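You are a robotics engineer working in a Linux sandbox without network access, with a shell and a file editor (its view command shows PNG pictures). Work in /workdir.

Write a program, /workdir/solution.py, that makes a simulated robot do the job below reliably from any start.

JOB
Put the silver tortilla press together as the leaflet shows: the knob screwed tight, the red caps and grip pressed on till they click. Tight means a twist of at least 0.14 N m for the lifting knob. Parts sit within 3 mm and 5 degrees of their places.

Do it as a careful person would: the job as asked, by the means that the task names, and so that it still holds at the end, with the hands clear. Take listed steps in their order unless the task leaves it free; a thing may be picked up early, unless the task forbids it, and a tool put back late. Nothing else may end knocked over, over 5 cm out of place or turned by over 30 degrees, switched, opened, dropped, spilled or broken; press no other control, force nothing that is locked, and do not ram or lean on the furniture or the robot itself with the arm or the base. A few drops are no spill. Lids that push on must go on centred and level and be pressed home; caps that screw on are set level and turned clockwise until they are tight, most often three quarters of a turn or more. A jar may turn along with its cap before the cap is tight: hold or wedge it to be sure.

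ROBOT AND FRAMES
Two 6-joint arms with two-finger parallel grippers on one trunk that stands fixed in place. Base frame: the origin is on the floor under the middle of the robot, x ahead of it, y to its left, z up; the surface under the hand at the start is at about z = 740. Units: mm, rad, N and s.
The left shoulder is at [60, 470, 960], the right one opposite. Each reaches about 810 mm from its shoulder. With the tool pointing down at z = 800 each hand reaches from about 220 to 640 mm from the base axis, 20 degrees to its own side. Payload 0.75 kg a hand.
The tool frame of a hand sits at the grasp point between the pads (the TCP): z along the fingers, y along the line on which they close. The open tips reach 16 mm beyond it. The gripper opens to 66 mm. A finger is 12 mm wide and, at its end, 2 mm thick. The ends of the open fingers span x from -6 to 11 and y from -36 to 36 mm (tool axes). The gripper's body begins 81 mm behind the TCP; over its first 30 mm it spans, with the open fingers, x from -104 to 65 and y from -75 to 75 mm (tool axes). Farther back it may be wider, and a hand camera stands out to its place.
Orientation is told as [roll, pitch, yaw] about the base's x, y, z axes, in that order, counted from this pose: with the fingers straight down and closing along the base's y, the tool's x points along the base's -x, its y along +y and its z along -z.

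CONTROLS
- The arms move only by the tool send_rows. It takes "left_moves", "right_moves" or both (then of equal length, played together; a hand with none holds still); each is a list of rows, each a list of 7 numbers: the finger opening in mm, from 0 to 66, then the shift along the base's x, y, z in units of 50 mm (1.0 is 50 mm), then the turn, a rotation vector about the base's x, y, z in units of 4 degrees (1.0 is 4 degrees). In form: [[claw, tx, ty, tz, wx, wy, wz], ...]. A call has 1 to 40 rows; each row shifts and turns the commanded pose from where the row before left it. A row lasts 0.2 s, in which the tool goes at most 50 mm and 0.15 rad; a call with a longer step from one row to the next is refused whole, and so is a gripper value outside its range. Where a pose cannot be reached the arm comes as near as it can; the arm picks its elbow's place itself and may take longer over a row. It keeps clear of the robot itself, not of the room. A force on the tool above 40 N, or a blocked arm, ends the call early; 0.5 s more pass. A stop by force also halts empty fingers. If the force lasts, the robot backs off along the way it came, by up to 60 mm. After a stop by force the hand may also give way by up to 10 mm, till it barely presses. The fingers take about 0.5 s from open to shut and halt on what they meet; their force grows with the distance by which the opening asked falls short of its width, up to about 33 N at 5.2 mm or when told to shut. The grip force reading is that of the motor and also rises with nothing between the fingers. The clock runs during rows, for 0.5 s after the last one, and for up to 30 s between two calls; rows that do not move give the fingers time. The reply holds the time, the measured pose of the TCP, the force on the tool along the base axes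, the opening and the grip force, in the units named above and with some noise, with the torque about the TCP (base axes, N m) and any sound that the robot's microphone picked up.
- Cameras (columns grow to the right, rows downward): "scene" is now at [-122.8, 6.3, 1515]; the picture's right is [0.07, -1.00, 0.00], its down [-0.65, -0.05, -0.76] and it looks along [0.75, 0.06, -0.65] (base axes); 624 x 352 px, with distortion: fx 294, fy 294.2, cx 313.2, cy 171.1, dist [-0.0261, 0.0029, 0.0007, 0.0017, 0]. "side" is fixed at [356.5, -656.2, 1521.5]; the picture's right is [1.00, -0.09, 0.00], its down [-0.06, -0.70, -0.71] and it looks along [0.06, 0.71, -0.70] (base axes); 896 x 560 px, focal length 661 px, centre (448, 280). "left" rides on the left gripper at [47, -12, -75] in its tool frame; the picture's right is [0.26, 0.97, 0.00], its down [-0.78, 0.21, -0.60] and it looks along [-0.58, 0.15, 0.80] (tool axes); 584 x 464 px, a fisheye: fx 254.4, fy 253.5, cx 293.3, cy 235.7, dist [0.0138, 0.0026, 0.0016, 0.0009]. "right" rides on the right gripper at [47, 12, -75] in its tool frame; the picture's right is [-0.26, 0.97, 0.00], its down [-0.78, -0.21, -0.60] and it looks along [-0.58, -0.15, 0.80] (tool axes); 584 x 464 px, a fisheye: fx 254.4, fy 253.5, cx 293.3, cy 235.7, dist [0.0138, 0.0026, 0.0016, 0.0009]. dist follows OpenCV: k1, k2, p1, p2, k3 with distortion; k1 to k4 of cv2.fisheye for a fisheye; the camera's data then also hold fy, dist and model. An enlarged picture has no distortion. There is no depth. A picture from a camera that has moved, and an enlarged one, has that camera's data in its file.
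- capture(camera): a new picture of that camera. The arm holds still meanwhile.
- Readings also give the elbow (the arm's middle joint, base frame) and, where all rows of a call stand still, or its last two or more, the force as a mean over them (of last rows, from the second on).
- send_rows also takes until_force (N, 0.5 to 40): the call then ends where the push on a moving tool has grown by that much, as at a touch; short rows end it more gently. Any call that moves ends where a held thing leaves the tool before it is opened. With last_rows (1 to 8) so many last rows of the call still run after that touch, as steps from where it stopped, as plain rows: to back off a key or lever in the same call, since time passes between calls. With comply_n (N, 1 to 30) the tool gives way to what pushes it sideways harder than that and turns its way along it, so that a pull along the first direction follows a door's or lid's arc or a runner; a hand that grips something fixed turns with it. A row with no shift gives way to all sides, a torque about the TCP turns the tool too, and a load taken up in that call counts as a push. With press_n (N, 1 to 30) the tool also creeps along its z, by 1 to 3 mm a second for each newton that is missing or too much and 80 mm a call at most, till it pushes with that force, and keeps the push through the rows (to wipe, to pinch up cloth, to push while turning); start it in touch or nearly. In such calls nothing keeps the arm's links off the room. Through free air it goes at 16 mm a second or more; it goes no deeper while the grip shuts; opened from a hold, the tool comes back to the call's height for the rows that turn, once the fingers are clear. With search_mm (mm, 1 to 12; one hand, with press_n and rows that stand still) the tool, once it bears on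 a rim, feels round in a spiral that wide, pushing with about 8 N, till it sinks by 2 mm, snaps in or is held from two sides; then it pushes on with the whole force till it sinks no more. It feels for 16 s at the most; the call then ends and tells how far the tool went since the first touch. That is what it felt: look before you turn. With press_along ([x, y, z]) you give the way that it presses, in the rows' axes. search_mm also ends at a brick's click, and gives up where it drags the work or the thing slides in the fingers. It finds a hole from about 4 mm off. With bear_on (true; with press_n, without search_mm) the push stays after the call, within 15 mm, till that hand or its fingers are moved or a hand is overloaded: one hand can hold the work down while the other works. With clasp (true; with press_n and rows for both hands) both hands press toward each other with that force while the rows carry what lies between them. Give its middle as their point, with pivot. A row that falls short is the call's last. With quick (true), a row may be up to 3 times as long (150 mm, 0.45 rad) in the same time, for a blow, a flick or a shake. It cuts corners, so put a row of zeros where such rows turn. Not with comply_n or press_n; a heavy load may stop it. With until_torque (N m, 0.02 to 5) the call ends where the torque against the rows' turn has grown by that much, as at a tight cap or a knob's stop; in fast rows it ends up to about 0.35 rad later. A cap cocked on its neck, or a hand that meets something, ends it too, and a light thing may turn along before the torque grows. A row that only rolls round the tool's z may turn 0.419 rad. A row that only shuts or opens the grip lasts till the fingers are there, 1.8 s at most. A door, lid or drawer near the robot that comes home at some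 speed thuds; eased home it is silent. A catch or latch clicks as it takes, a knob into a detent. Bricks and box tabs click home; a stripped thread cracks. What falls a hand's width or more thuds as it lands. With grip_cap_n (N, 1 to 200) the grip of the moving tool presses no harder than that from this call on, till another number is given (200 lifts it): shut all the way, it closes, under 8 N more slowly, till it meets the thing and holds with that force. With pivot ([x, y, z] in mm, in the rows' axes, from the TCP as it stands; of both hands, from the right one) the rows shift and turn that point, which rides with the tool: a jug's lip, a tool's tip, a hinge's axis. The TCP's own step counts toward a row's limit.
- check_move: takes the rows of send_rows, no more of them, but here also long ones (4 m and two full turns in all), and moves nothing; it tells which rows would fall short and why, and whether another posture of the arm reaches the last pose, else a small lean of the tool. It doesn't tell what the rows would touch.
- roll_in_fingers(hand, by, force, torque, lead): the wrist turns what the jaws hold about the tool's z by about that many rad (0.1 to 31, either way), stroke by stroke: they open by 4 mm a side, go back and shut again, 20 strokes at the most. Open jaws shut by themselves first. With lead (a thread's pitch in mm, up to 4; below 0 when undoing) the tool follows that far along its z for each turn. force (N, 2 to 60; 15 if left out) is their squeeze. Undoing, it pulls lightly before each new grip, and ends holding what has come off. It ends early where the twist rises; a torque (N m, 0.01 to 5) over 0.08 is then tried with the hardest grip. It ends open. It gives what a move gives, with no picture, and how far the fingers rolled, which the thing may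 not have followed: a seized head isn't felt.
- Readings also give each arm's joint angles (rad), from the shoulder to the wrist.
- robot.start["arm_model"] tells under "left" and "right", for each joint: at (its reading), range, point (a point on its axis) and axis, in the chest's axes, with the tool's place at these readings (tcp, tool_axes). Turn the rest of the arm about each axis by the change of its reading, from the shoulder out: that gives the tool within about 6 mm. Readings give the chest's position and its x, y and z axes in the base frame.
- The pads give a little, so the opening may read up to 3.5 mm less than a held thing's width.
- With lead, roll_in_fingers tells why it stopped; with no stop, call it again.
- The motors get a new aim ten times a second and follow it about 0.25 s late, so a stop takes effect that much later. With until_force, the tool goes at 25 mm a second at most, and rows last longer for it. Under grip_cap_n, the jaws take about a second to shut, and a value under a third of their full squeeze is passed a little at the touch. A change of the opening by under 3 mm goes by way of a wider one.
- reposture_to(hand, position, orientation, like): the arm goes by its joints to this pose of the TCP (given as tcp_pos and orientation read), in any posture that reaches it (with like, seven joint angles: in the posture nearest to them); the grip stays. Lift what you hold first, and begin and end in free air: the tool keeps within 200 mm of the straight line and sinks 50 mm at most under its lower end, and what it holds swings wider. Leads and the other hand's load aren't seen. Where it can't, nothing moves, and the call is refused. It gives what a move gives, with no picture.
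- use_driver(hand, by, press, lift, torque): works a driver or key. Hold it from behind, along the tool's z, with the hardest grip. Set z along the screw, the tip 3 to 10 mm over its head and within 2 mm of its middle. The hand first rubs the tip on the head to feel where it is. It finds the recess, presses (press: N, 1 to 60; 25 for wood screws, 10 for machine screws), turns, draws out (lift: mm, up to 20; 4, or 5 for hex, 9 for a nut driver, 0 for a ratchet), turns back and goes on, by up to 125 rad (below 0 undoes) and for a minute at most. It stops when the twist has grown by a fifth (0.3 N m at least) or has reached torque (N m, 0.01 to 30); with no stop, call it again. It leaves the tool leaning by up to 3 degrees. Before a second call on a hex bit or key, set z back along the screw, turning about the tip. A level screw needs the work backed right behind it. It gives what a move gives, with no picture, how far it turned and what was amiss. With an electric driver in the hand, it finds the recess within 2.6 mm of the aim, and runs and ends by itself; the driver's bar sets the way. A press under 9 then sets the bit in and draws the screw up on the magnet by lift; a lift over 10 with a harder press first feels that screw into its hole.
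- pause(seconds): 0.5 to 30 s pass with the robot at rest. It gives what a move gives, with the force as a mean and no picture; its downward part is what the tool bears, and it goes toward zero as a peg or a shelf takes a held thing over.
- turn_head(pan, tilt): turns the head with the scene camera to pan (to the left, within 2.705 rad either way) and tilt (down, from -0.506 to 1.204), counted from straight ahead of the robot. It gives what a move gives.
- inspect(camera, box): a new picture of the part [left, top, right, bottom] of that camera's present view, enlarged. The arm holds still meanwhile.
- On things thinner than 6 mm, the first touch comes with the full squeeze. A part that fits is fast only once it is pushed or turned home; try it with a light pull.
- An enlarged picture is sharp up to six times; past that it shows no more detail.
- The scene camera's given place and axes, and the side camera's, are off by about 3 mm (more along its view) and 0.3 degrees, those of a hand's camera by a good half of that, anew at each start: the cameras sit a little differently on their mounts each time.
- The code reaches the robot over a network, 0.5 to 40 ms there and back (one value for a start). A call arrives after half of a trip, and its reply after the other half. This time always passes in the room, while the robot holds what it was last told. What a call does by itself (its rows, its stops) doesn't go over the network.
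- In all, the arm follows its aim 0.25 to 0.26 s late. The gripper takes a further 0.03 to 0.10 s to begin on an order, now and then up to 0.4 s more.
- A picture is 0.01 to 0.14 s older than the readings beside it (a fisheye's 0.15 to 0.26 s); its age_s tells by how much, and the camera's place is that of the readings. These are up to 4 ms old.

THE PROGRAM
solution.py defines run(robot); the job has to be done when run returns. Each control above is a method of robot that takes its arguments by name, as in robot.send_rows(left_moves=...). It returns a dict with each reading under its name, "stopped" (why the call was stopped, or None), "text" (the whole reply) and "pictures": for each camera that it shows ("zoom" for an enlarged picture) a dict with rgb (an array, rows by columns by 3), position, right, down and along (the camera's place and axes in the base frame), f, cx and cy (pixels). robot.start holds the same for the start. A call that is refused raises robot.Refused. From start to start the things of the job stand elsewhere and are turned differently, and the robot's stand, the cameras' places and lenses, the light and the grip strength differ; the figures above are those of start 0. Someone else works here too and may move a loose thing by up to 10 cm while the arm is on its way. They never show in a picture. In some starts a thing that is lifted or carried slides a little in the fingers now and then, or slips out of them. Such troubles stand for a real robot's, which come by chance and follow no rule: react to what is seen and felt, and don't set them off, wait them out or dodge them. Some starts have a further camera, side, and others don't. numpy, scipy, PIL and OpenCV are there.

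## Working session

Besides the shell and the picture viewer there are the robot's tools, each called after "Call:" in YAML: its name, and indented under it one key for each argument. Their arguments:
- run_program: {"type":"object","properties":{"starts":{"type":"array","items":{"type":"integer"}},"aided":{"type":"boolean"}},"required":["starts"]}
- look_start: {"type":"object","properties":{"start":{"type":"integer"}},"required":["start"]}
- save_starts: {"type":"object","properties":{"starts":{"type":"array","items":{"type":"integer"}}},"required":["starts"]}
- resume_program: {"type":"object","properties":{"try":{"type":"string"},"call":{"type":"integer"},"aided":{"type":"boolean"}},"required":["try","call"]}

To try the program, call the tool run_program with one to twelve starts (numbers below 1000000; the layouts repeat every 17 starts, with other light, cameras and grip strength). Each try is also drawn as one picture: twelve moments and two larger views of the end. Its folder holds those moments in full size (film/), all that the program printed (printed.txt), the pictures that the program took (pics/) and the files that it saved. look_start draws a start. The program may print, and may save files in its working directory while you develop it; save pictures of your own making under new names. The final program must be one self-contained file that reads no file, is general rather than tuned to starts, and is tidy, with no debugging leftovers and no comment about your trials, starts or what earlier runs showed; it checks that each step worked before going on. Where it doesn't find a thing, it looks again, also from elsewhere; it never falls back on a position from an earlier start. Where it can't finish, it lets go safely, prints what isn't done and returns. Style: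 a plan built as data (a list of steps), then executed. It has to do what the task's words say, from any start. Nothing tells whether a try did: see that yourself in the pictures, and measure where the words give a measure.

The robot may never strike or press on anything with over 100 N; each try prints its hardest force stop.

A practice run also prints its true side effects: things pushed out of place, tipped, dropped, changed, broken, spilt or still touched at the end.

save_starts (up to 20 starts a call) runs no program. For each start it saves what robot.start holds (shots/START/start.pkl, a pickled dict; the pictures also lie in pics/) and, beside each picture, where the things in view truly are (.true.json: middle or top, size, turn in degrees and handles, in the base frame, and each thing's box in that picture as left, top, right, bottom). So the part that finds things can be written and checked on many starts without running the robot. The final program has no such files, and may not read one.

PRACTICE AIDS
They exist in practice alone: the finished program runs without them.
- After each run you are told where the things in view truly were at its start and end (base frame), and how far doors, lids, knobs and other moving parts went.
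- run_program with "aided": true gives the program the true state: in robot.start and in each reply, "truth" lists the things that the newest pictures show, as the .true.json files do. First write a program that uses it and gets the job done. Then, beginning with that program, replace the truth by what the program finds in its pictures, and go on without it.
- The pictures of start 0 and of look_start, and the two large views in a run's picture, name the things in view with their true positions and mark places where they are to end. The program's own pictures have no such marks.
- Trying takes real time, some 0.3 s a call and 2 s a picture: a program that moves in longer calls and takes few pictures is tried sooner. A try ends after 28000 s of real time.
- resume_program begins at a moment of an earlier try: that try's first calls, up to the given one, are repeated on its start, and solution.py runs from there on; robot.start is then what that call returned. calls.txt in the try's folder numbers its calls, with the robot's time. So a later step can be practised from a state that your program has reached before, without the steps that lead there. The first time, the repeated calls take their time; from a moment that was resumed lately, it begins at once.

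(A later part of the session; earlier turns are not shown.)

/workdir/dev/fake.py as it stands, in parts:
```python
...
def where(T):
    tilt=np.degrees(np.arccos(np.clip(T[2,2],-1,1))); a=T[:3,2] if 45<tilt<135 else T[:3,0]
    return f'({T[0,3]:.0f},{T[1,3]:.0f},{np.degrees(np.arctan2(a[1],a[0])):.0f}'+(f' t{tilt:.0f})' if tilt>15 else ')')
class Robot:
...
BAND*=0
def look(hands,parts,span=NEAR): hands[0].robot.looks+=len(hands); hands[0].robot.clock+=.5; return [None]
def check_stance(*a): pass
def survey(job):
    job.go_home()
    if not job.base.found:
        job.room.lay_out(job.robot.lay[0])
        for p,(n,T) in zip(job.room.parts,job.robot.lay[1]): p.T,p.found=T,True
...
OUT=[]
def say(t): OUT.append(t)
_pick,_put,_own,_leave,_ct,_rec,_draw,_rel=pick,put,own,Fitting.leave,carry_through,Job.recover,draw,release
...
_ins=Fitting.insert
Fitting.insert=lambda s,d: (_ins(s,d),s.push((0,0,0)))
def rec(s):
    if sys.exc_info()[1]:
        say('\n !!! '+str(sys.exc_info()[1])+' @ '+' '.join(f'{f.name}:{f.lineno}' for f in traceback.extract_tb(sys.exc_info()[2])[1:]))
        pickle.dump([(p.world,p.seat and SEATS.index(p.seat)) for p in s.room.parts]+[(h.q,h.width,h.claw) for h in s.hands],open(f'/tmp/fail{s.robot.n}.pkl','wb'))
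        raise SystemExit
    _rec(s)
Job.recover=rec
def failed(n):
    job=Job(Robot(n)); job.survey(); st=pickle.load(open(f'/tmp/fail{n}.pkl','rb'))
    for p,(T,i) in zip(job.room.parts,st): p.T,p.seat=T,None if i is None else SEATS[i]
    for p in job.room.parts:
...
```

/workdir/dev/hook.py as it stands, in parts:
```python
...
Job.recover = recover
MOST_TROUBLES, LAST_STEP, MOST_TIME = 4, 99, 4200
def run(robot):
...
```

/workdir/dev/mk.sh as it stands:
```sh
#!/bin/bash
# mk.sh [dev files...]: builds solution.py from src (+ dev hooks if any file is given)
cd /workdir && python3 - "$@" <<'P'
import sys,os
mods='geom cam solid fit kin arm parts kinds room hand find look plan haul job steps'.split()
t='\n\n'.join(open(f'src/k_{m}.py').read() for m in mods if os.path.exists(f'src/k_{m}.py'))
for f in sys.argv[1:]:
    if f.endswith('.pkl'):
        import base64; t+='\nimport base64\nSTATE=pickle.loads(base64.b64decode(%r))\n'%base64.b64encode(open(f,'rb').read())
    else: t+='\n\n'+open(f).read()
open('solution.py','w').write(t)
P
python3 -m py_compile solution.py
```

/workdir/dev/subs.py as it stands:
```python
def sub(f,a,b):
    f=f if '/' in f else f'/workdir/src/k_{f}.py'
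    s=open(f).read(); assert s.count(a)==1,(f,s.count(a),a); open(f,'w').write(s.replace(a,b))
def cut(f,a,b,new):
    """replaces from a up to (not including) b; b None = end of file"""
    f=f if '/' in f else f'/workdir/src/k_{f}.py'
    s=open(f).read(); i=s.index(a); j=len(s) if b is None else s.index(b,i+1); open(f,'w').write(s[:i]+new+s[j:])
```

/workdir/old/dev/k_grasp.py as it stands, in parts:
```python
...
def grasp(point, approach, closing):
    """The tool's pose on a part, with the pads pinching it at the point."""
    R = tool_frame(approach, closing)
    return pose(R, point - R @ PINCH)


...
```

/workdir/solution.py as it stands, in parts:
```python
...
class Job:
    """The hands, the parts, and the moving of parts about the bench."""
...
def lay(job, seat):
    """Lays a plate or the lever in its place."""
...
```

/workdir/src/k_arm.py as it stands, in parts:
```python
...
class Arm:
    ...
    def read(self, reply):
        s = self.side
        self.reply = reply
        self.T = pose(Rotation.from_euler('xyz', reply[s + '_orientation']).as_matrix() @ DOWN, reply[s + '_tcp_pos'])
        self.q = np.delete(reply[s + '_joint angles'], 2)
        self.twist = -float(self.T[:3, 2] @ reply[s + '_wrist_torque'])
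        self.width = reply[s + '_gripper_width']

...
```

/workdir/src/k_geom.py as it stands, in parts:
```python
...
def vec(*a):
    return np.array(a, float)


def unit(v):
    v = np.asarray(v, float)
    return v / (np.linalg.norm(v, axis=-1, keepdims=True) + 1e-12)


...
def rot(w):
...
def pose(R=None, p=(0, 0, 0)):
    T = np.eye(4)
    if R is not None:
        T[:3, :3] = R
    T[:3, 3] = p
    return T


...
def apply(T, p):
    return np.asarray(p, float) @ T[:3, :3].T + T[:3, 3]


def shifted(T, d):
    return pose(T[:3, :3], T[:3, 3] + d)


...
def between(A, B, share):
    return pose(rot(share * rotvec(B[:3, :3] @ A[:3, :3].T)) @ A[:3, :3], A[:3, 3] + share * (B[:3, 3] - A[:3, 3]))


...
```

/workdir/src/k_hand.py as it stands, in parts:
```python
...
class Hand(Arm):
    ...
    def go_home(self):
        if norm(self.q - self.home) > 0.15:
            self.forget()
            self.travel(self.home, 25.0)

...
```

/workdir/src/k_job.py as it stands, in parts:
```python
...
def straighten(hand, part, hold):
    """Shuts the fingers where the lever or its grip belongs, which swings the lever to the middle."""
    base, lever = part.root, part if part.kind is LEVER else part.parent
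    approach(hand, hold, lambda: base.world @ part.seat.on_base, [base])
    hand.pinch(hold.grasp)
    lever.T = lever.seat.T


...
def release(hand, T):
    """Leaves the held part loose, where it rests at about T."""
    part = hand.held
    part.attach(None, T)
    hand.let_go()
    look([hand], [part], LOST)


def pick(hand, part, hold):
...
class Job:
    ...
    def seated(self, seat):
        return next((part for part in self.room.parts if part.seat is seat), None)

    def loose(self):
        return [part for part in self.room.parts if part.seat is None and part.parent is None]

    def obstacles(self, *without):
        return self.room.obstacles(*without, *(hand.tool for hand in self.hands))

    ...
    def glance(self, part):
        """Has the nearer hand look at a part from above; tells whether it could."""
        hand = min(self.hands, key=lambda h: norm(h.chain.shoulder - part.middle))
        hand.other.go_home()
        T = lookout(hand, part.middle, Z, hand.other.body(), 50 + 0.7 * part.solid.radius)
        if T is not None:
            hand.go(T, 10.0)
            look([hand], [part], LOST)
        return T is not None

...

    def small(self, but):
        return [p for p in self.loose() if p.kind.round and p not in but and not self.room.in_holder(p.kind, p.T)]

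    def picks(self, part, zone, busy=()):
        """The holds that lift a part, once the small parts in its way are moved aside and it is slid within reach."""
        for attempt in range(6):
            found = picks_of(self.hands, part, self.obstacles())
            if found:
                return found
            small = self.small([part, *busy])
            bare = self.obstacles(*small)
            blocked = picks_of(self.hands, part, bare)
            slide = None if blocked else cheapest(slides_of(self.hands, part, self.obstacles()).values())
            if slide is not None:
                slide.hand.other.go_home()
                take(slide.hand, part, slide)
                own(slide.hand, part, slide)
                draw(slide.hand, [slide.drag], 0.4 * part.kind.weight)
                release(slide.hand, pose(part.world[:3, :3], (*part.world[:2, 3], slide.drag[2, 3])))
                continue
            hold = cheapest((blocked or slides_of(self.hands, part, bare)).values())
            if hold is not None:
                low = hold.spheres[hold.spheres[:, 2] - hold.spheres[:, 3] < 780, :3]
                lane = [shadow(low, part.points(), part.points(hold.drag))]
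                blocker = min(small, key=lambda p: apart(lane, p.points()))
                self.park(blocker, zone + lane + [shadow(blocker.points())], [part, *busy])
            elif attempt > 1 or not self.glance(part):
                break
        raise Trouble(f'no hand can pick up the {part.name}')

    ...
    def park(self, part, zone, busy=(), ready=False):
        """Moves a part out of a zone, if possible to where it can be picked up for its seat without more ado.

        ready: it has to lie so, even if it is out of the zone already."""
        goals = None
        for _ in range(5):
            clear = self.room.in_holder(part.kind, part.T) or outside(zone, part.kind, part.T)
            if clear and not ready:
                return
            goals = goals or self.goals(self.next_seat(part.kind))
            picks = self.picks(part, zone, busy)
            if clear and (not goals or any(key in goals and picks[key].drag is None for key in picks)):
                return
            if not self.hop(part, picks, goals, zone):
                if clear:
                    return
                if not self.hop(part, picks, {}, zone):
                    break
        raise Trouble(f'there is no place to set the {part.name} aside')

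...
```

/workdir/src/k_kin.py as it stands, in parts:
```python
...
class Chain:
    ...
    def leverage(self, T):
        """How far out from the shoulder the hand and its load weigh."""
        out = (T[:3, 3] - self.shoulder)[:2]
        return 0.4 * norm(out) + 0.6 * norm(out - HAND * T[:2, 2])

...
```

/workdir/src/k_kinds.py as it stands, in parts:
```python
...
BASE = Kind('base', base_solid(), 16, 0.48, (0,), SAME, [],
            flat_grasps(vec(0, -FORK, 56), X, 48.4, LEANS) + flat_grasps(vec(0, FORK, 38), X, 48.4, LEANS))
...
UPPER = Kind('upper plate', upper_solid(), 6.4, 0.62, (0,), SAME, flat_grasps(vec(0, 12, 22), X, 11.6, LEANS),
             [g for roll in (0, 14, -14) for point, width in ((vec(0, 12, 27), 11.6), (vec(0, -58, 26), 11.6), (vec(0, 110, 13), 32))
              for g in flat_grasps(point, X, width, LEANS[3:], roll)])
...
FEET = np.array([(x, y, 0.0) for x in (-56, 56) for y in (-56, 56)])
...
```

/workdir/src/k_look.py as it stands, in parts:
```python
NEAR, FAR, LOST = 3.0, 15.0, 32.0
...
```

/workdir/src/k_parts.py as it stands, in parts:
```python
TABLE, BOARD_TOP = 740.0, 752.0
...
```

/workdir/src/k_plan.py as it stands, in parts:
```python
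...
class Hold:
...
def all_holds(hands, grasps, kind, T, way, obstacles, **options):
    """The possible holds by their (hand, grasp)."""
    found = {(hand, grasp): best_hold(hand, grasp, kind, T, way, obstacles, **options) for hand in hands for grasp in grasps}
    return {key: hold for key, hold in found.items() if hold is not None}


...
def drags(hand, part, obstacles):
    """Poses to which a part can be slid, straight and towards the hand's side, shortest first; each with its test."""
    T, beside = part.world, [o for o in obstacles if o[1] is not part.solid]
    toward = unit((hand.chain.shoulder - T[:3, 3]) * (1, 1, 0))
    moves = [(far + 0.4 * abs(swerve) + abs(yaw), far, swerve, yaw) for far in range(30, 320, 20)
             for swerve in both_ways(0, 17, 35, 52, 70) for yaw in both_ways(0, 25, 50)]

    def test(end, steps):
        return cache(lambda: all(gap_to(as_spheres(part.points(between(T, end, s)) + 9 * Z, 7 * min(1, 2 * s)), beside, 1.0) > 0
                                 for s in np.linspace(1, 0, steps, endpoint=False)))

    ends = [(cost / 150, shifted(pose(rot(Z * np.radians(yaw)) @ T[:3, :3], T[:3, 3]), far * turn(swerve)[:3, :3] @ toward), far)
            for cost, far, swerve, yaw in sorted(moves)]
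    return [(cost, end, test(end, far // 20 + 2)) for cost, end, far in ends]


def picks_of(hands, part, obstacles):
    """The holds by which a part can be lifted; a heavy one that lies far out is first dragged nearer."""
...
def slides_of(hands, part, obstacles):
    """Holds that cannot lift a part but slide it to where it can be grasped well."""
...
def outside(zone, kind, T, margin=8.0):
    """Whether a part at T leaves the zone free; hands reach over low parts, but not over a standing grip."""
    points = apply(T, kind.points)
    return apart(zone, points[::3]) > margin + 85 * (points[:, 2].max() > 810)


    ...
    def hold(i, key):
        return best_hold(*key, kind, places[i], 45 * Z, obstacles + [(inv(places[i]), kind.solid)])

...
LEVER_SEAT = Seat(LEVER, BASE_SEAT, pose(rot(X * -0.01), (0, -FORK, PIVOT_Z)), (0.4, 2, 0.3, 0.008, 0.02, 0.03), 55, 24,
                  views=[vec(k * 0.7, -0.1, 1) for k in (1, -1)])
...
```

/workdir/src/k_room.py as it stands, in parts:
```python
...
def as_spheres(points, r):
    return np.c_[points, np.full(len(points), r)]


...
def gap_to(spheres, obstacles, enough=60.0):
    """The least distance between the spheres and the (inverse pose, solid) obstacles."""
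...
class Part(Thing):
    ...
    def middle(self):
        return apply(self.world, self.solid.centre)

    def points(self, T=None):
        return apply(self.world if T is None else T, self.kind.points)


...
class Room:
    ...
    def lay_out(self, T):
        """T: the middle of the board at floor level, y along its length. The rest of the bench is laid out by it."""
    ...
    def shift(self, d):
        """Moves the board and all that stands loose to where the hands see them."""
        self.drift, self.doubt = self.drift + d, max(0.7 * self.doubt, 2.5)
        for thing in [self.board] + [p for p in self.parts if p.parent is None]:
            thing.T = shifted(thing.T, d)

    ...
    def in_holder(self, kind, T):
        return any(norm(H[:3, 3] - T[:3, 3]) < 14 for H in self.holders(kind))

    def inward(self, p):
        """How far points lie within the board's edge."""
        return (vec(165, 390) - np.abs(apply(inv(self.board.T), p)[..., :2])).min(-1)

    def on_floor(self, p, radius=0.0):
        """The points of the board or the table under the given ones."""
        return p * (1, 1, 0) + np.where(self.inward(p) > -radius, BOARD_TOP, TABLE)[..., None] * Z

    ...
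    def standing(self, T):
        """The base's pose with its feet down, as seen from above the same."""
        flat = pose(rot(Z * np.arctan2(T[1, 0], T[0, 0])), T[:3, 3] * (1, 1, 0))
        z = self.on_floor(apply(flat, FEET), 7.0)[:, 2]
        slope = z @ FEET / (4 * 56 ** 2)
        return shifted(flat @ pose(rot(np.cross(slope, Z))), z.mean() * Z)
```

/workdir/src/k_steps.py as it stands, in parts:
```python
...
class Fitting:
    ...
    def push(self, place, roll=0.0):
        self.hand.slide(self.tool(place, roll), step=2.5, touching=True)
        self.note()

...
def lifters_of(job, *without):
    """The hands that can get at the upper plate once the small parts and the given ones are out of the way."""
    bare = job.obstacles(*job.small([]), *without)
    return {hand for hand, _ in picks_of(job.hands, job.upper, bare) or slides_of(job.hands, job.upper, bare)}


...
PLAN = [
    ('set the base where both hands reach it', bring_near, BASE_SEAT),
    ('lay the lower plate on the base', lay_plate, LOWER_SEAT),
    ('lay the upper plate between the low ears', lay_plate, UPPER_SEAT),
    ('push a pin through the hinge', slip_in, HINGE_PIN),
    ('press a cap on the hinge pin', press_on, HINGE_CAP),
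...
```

```bash
cd /workdir; cat > /tmp/a.py <<'E'
import sys; sys.argv=sys.argv[:1]; __name__='x'
exec(open('/workdir/dev/fake.py').read())
job=Job(Robot(9)); job.survey()
for p in job.room.parts: print(p.name,where(p.world))
P=job.room.parts
def at(p,x,y,yaw=None):
    R=p.T[:3,:3] if yaw is None else rot(Z*np.radians(yaw)); p.T=pose(R,(x,y,p.T[2,3]))
job.room.shift(vec(11,4,0))
at(P[1],458,-16,-57); at(P[6],419,654); at(P[8],292,-146)
for name,without in (('none',[]),('small',job.small([])),('pins',job.small([])+P[4:6]),('base',job.small([])+P[4:6]+[P[0]])):
    t=time.time(); o=job.obstacles(*without)
    a=picks_of(job.hands,job.upper,o); b=slides_of(job.hands,job.upper,o); c=all_holds(job.hands,UPPER.grasps,UPPER,job.upper.T,45*Z,o,reach=np.inf)
    print(name,[(h.side,g.slant,round(v.cost,1)) for (h,g),v in a.items()],[(h.side,g.slant,round(v.cost,1),where(v.drag)) for (h,g),v in b.items()],[(h.side,g.slant,round(v.cost,1),round(h.chain.leverage(job.upper.T@v.T))) for (h,g),v in c.items()],time.time()-t)
E
python3 /tmp/a.py
```

```text
base (560,208,-90)
upper plate (554,-6,-90)
lower plate (635,504,92)
lever (486,567,179)
pin (497,-141,-14)
pin (437,-142,14)
grip (356,129,-4)
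knob (329,-129,9 t180)
cap (365,-35,15)
cap (384,-182,3)
none [('right', 30, np.float64(2.8)), ('right', 30, np.float64(2.9)), ('right', 40, np.float64(5.6))] [('left', 30, np.float64(3.8), '(439,30,-107)'), ('left', 30, np.float64(3.8), '(439,30,-107)'), ('right', 30, np.float64(1.3), '(438,-39,-57)'), ('right', 30, np.float64(1.6), '(438,-39,-57)'), ('right', 50, np.float64(4.7), '(438,-39,-57)'), ('right', 30, np.float64(1.6), '(438,-39,-57)'), ('right', 30, np.float64(1.6), '(438,-39,-57)'), ('right', 50, np.float64(2.3), '(438,-39,-57)'), ('right', 58, np.float64(2.4), '(438,-39,-57)'), ('right', 30, np.float64(2.6), '(438,-39,-57)'), ('right', 30, np.float64(2.6), '(438,-39,-57)'), ('right', 40, np.float64(2.7), '(438,-39,-57)'), ('right', 40, np.float64(3.8), '(438,-39,-57)'), ('right', 50, np.float64(6.1), '(438,-39,-57)'), ('right', 30, np.float64(2.6), '(438,-39,-57)'), ('right', 30, np.float64(2.6), '(438,-39,-57)'), ('right', 40, np.float64(2.9), '(438,-39,-57)'), ('right', 40, np.float64(3.2), '(438,-39,-57)'), ('right', 50, np.float64(3.4), '(438,-39,-57)'), ('right', 58, np.float64(3.7), '(438,-39,-57)')] [('right', 15, np.float64(1.4), 582), ('right', 15, np.float64(0.5), 583), ('right', 30, np.float64(1.3), 552), ('right', 30, np.float64(1.4), 553), ('right', 40, np.float64(3.8), 536)] 0.5050289630889893
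small [('right', 15, np.float64(3.2)), ('right', 15, np.float64(2.2)), ('right', 30, np.float64(2.8)), ('right', 30, np.float64(2.9)), ('right', 40, np.float64(5.6))] [('left', 30, np.float64(3.8), '(439,30,-107)'), ('left', 30, np.float64(3.8), '(439,30,-107)'), ('right', 30, np.float64(1.3), '(438,-39,-57)'), ('right', 30, np.float64(1.6), '(438,-39,-57)'), ('right', 50, np.float64(4.7), '(438,-39,-57)'), ('right', 30, np.float64(1.6), '(438,-39,-57)'), ('right', 30, np.float64(1.6), '(438,-39,-57)'), ('right', 50, np.float64(1.6), '(438,-39,-57)'), ('right', 50, np.float64(2.3), '(438,-39,-57)'), ('right', 58, np.float64(2.4), '(438,-39,-57)'), ('right', 50, np.float64(4.8), '(438,-39,-57)'), ('right', 30, np.float64(2.6), '(438,-39,-57)'), ('right', 30, np.float64(2.6), '(438,-39,-57)'), ('right', 40, np.float64(2.7), '(438,-39,-57)'), ('right', 40, np.float64(3.8), '(438,-39,-57)'), ('right', 50, np.float64(3.2), '(438,-39,-57)'), ('right', 50, np.float64(6.1), '(438,-39,-57)'), ('right', 30, np.float64(2.6), '(438,-39,-57)'), ('right', 30, np.float64(2.6), '(438,-39,-57)'), ('right', 40, np.float64(2.9), '(438,-39,-57)'), ('right', 40, np.float64(3.2), '(438,-39,-57)'), ('right', 50, np.float64(3.4), '(438,-39,-57)'), ('right', 58, np.float64(3.7), '(438,-39,-57)')] [('right', 15, np.float64(1.4), 582), ('right', 15, np.float64(0.5), 583), ('right', 30, np.float64(1.3), 552), ('right', 30, np.float64(1.4), 553), ('right', 40, np.float64(3.8), 536)] 0.33101606369018555
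pins [('right', 15, np.float64(3.2)), ('right', 15, np.float64(2.2)), ('right', 30, np.float64(2.5)), ('right', 30, np.float64(2.0)), ('right', 40, np.float64(4.8))] [('left', 30, np.float64(3.8), '(439,30,-107)'), ('left', 30, np.float64(3.8), '(439,30,-107)'), ('right', 30, np.float64(0.9), '(438,-39,-57)'), ('right', 30, np.float64(0.6), '(438,-39,-57)'), ('right', 50, np.float64(2.3), '(438,-39,-57)'), ('right', 50, np.float64(4.5), '(438,-39,-57)'), ('right', 30, np.float64(1.6), '(438,-39,-57)'), ('right', 30, np.float64(1.6), '(438,-39,-57)'), ('right', 50, np.float64(1.6), '(438,-39,-57)'), ('right', 50, np.float64(2.3), '(438,-39,-57)'), ('right', 58, np.float64(2.4), '(438,-39,-57)'), ('right', 30, np.float64(3.4), '(438,-39,-57)'), ('right', 50, np.float64(4.8), '(438,-39,-57)'), ('right', 30, np.float64(2.6), '(438,-39,-57)'), ('right', 30, np.float64(2.6), '(438,-39,-57)'), ('right', 40, np.float64(2.7), '(438,-39,-57)'), ('right', 40, np.float64(3.8), '(438,-39,-57)'), ('right', 50, np.float64(3.2), '(438,-39,-57)'), ('right', 50, np.float64(6.1), '(438,-39,-57)'), ('right', 30, np.float64(2.6), '(438,-39,-57)'), ('right', 30, np.float64(2.6), '(438,-39,-57)'), ('right', 40, np.float64(2.9), '(438,-39,-57)'), ('right', 40, np.float64(3.2), '(438,-39,-57)'), ('right', 50, np.float64(3.4), '(438,-39,-57)'), ('right', 58, np.float64(3.7), '(438,-39,-57)')] [('right', 15, np.float64(1.4), 582), ('right', 15, np.float64(0.5), 583), ('right', 30, np.float64(0.9), 552), ('right', 30, np.float64(0.5), 553), ('right', 40, np.float64(3.1), 536)] 0.31809329986572266
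base [('right', 15, np.float64(3.2)), ('right', 15, np.float64(2.2)), ('right', 30, np.float64(2.5)), ('right', 30, np.float64(2.0)), ('right', 40, np.float64(4.8))] [('left', 30, np.float64(3.8), '(439,30,-107)'), ('left', 30, np.float64(3.8), '(439,30,-107)'), ('right', 30, np.float64(0.9), '(438,-39,-57)'), ('right', 30, np.float64(0.6), '(438,-39,-57)'), ('right', 50, np.float64(2.3), '(438,-39,-57)'), ('right', 50, np.float64(4.5), '(438,-39,-57)'), ('right', 30, np.float64(1.6), '(438,-39,-57)'), ('right', 30, np.float64(1.6), '(438,-39,-57)'), ('right', 50, np.float64(1.6), '(438,-39,-57)'), ('right', 50, np.float64(2.3), '(438,-39,-57)'), ('right', 58, np.float64(2.4), '(438,-39,-57)'), ('right', 30, np.float64(3.4), '(438,-39,-57)'), ('right', 50, np.float64(4.8), '(438,-39,-57)'), ('right', 30, np.float64(2.6), '(438,-39,-57)'), ('right', 30, np.float64(2.6), '(438,-39,-57)'), ('right', 40, np.float64(2.7), '(438,-39,-57)'), ('right', 40, np.float64(3.8), '(438,-39,-57)'), ('right', 50, np.float64(3.2), '(438,-39,-57)'), ('right', 50, np.float64(6.1), '(438,-39,-57)'), ('right', 30, np.float64(2.6), '(438,-39,-57)'), ('right', 30, np.float64(2.6), '(438,-39,-57)'), ('right', 40, np.float64(2.9), '(438,-39,-57)'), ('right', 40, np.float64(3.2), '(438,-39,-57)'), ('right', 50, np.float64(3.4), '(438,-39,-57)'), ('right', 58, np.float64(3.7), '(438,-39,-57)')] [('right', 15, np.float64(1.4), 582), ('right', 15, np.float64(0.5), 583), ('right', 30, np.float64(0.9), 552), ('right', 30, np.float64(0.5), 553), ('right', 40, np.float64(3.1), 536)] 0.31612420082092285
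```

```bash
cd /workdir; python3 - <<'E'
exec(open('/workdir/dev/subs.py').read())
sub('plan','''    toward = unit((hand.chain.shoulder - T[:3, 3]) * (1, 1, 0))
''','''    toward = unit((hand.chain.shoulder - T[:3, 3]) * (1, 1, 0))
    up = Z * (9 + max(0, hand.room.on_floor(part.middle)[2] - part.points()[:, 2].min()))
''')
sub('plan',"between(T, end, s)) + 9 * Z, 7","between(T, end, s)) + up, 7")
sub('job','''    def small(self, but):
        return [p for p in self.loose() if p.kind.round and p not in but and not self.room.in_holder(p.kind, p.T)]
''','''    def small(self, but, socketed=False):
        """The small loose parts; socketed: the pins that still stand in their sockets count too."""
        return [p for p in self.loose() if p.kind.round and p not in but and (socketed or not self.room.in_holder(p.kind, p.T))]
''')
sub('job','''        for attempt in range(6):
            found = picks_of''','''        stuck = 0
        for _ in range(8):
            found = picks_of''')
sub('job',"small = self.small([part, *busy])","small = self.small([part, *busy], stuck > 0)")
sub('job','''            elif attempt > 1 or not self.glance(part):
                break
''','''            elif stuck > 1:
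                break
            else:
                stuck += 1
                self.glance(part)
''')
sub('job','''        """Has the nearer hand look at a part from above; tells whether it could."""''','''        """Has the nearer hand look at a part from above, if it can."""''')
sub('job','''            look([hand], [part], LOST)
        return T is not None
''','''            look([hand], [part], LOST)
''')
sub('job','''        ready: it has to lie so, even if it is out of the zone already."""''','''        busy: the parts that it makes way for. ready: it has to lie so, even if it is out of the zone already."""''')
sub('job',"clear = self.room.in_holder(part.kind, part.T) or outside(zone, part.kind, part.T)","clear = not busy and self.room.in_holder(part.kind, part.T) or outside(zone, part.kind, part.T)")
sub('steps','''    bare = job.obstacles(*job.small([]), *without)
    return {hand for hand, _ in picks_of(job.hands, job.upper, bare) or slides_of(job.hands, job.upper, bare)}
''','''    bares = (job.obstacles(*job.small([], socketed), *without) for socketed in (False, True))
    holds = (picks_of(job.hands, job.upper, bare) or slides_of(job.hands, job.upper, bare) for bare in bares)
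    return {hand for hand, _ in next(filter(None, holds), {})}
''')
E
python3 - <<'E'
import re
t=open('/workdir/dev/fake.py').read()
t=t.replace("def look(hands,parts,span=NEAR): hands[0].robot.looks+=len(hands); hands[0].robot.clock+=.5; return [None]",
"""def look(hands,parts,span=NEAR):
    hands[0].robot.looks+=len(hands); hands[0].robot.clock+=.5
    for p in hands[0].room.parts:
        p.score=0.8
        if isinstance(p.parent,Part) and p.seat: p.T=p.seat.T""")
t=t.replace("Fitting.insert=lambda s,d: (_ins(s,d),s.push((0,0,0)))","Fitting.insert=lambda s,d: (_ins(s,d),s.push((0,0,0)))\n_chk=check\ndef _check(job,seat):\n    l=job.seated(LEVER_SEAT); l.T=l.T@pose(rot(Z*0.03)); _lt=lies_true; n=[0]\n    def once(p,a): n[0]+=1; return n[0]>1\n    globals()['lies_true']=once\n    try: _chk(job,seat)\n    finally: globals()['lies_true']=_lt\nPLAN[-1]=(PLAN[-1][0],_check,PLAN[-1][2])\n_str=straighten\ndef straighten(h,p,hold): say(f' [{h.side[0]} {p.name} y{hold.grasp.T[1,3]:.0f} s{hold.grasp.slant} c{hold.cost:.1f}]'); _str(h,p,hold)")
open('/workdir/dev/fake.py','w').write(t)
E
dev/mk.sh dev/hook.py; (python3 dev/fake.py 0 2 > /tmp/f1.txt 2>&1 &) ; python3 dev/fake.py 3 9 > /tmp/f2.txt 2>&1; sleep 5; cat /tmp/f1.txt /tmp/f2.txt
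```

```text
The tortilla press is put together.
== 0: cpu 37 sim 782 looks 170  | R cap(358,-180,-12) s0 c0.3 ->(355,-214,30) | R cap(460,-157,6) s0 c0.3 ->(295,-214,45) | R upper(570,-108,-90) s30 c2.1 drag(466,-143,-90) ->(305,-332,30) | R pin(451,-245,-10) s-60 c0.4 ->(260,66,-30 t83) | L pin(260,66,-30 t83) s75 c0.3 ->(299,166,30 t83) | R pin(511,-245,5) s-60 c0.4 ->(260,66,-30 t83) | L pin(260,66,-30 t83) s75 c0.3 ->(219,166,30 t83) | L base(560,135,-74) s-15 c1.3 | L lower(671,467,65) s15 c0.5 =>c0.6 w | R upper(305,-332,30) s30 c0.5 =>c3.7 rho512 w | L pin(219,166,30 t83) s-75 c0.4 =>c0.3 w | R cap(295,-214,45) s-40 c0.4 =>c1.2 w | R knob(685,-296,0) s-40 c0.7 ->(395,-334,15) | R knob(395,-334,15) s0 c0.3 =>c0.4 | L lever(498,470,180) s0 c0.3 | L pin(299,166,30 t83) s-75 c0.4 =>c0.3 w | R cap(355,-214,30) s40 c0.7 =>c0.8 w | L grip(431,387,3) s-60 c0.4 ->(433,373,60 t90) | L grip(433,373,60 t90) s90 c0.3 [r lever y79 s0 c0.4] =>c1.0 w [r grip y0 s115 c0.4]
The tortilla press is put together.
== 2: cpu 35 sim 856 looks 183  | L grip(629,300,-15) s48 c0.9 ->(355,244,90 t90) | L knob(349,118,-0) s0 c0.3 ->(295,203,-45) | R cap(485,-22,-17) s-40 c0.5 ->(360,-205,120 t90) | R upper(623,-41,-94) s40 c1.9 drag(483,-93,-94) | R upper(483,-93,-94) s15 c2.3 drag(355,-70,-94) ->(306,-295,30) | R pin(512,-190,10) s-60 c0.4 ->(261,23,-30 t83) | L pin(261,23,-30 t83) s90 c0.3 ->(435,363,90 t83) | R pin(451,-191,12) s75 c1.9 ->(295,-97,90 t83) | L pin(295,-97,90 t83) s-75 c0.3 ->(241,243,30 t83) | L base(575,163,-90) s-15 c0.7 | L lower(631,468,100) s0 c0.5 =>c0.4 w | R upper(306,-295,30) s30 c0.4 =>c5.9 rho528 w | L pin(241,243,30 t83) s-75 c0.4 =>c0.3 w | R cap(360,-205,120 t90) s90 c0.4 ->(380,-265,120 t90) | R cap(380,-265,120 t90) s-48 c0.9 =>c1.9 w | L knob(295,203,-45) s0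 c0.3 =>c0.3 | L lever(500,526,180) s0 c0.3 | L pin(435,363,90 t83) s-75 c0.4 =>c0.3 w | R cap(452,-267,-10 t180) s-135 c1.3 ->(426,-277,-0 t90) | R cap(426,-277,0 t90) s60 c0.5 ->(415,-277,-45) | R cap(415,-277,-45) s40 c0.7 =>c0.8 w | L grip(355,244,90 t90) s90 c0.3 [r lever y79 s0 c0.4] =>c1.0 w [l grip y0 s115 c0.4]
The tortilla press is put together.
== 3: cpu 37 sim 693 looks 145  | R cap(416,-180,13) s-40 c0.4 ->(294,145,-75) | R upper(633,-147,-89) s40 c3.1 drag(439,-67,-64) ->(377,-325,60) | L base(620,96,91) s0 c1.9 | L lower(694,337,-89) s-30 c0.9 =>c0.7 w | R upper(377,-325,60) s-30 c0.5 =>c0.4 rho482 w | R pin(514,-285,9) s-60 c0.5 =>c1.1 w | L cap(294,145,-75) s40 c0.7 =>c1.7 w | R knob(490,-229,-8) s0 c0.3 =>c0.3 | L lever(555,431,-179) s0 c0.3 ->(253,18,-60) | R lever(253,18,-60) s0 c0.6 | R pin(574,-285,8) s-60 c0.5 =>c1.1 w | R cap(651,-336,-106 t90) s-60 c1.8 ->(362,110,-150 t90) | L cap(362,110,-150 t90) s-48 c1.0 =>c2.1 w | L grip(438,271,-6) s75 c2.2 [r lever y79 s0 c0.3] =>c0.7 w [r grip y0 s-90 c0.3]
The tortilla press is put together.
== 9: cpu 32 sim 769 looks 163  | R grip(356,129,-4) s-48 c0.4 ->(260,-138,-60 t90) | R cap(365,-35,15) s0 c0.3 ->(420,-92,75) | L upper(554,-6,-90) s50 c1.2 drag(474,35,-115) | L upper(474,35,-115) s30 c1.9 drag(426,85,-115) ->(316,678,60) | R pin(497,-141,-14) s-60 c0.6 ->(299,88,-90 t83) | L pin(299,88,-90 t83) s75 c0.3 ->(419,408,90 t83) | L base(560,208,-90) s-30 c1.5 | L lower(635,504,92) s15 c0.5 =>c0.6 w | L upper(316,678,60) s0 c0.3 =>c0.3 rho469 w | L pin(419,408,90 t83) s-75 c0.4 =>c0.3 w | R cap(384,-182,3) s-40 c1.9 =>c1.3 w | R knob(329,-129,9 t180) s-135 c1.2 ->(333,-140,-60 t90) | R knob(333,-140,-60 t90) s-40 c1.2 ->(239,-12,-45) | L knob(239,-12,-45) s0 c0.3 =>c0.3 | L lever(486,567,179) s0 c0.3 |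 L pin(437,-142,14) s-60 c0.5 =>c1.1 w | R cap(420,-92,75) s40 c0.8 =>c0.9 w | R grip(260,-138,-60 t90) s90 c0.3 [l lever y79 s0 c0.4] =>c1.9 w [l grip y0 s90 c0.3]
```

```bash
cd /workdir; cat > dev/stress.py <<'E'
"""stress.py a b: dry runs on disturbed layouts, seeds a..b"""
import sys; _a=sys.argv[1:]; sys.argv=sys.argv[:1]; __name__='x'
exec(open('/workdir/dev/fake.py').read())
def survey(job):
    job.go_home()
    if not job.base.found:
        room=job.room; room.lay_out(job.robot.lay[0])
        for p,(n,T) in zip(room.parts,job.robot.lay[1]): p.T,p.found=T,True
        room.shift(np.r_[RNG.normal(size=2)*4,0])
        for p in RNG.choice([p for p in room.parts if not room.in_holder(p.kind,p.T)],2,replace=False):
            for _ in range(200):
                a=RNG.uniform(0,6.3); d=RNG.uniform(40,100)*vec(np.cos(a),np.sin(a),0)
                T=shifted(pose(rot(Z*RNG.normal()*0.2)@p.T[:3,:3],p.T[:3,3]),d); pts=p.points(T)
                z0=room.on_floor(p.middle)[2]; inw=room.inward(pts)
                if p.kind is BASE: T=room.standing(T); ok=np.abs(room.inward(apply(T,FEET))).min()>10
                else:
                    ok=inw.min()>0 or inw.max()<-3; T=shifted(T,Z*((BOARD_TOP if inw.min()>0 else TABLE)-z0))
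                m=apply(T,p.solid.centre)
                if ok and m[0]<max(p.middle[0],640) and m[0]>280 and gap_to(as_spheres(p.points(T)+20*Z,12),room.obstacles(p))>0:
                    say(f'[moved {p.name} {where(p.T)}->{where(T)}]'); p.T=T; break
Job.survey=survey
def release(hand,T):
    k=hand.held.kind; yaw=RNG.normal()*(0.1 if k is UPPER else 0.04)
    _rel(hand,shifted(pose(rot(Z*yaw)@T[:3,:3],T[:3,3]),np.r_[RNG.normal(size=2)*2.5,RNG.normal()*0.7]))
for seed in range(int(_a[0]),int(_a[1])):
    RNG=np.random.default_rng(seed); r=Robot(seed%17); r.n=seed; t0=time.time(); del OUT[:]
    try: run(r)
    except SystemExit: pass
    except Exception: say(traceback.format_exc())
    print(f'== {seed} ({seed%17}): cpu {time.time()-t0:.0f} sim {r.clock:.0f} looks {r.looks}',''.join(OUT).replace('\n   ',' | '),flush=True)
E
sed -i 's/MOST_TROUBLES, LAST_STEP, MOST_TIME = 4, 99, 4200/MOST_TROUBLES, LAST_STEP, MOST_TIME = 6, 99, 4200/' dev/hook.py; dev/mk.sh dev/hook.py; cp -r src old/src_044
(nohup nice -n 19 python3 dev/stress.py 100 150 > /tmp/stress1.txt 2>&1 &)
```

```text
(no output)
```

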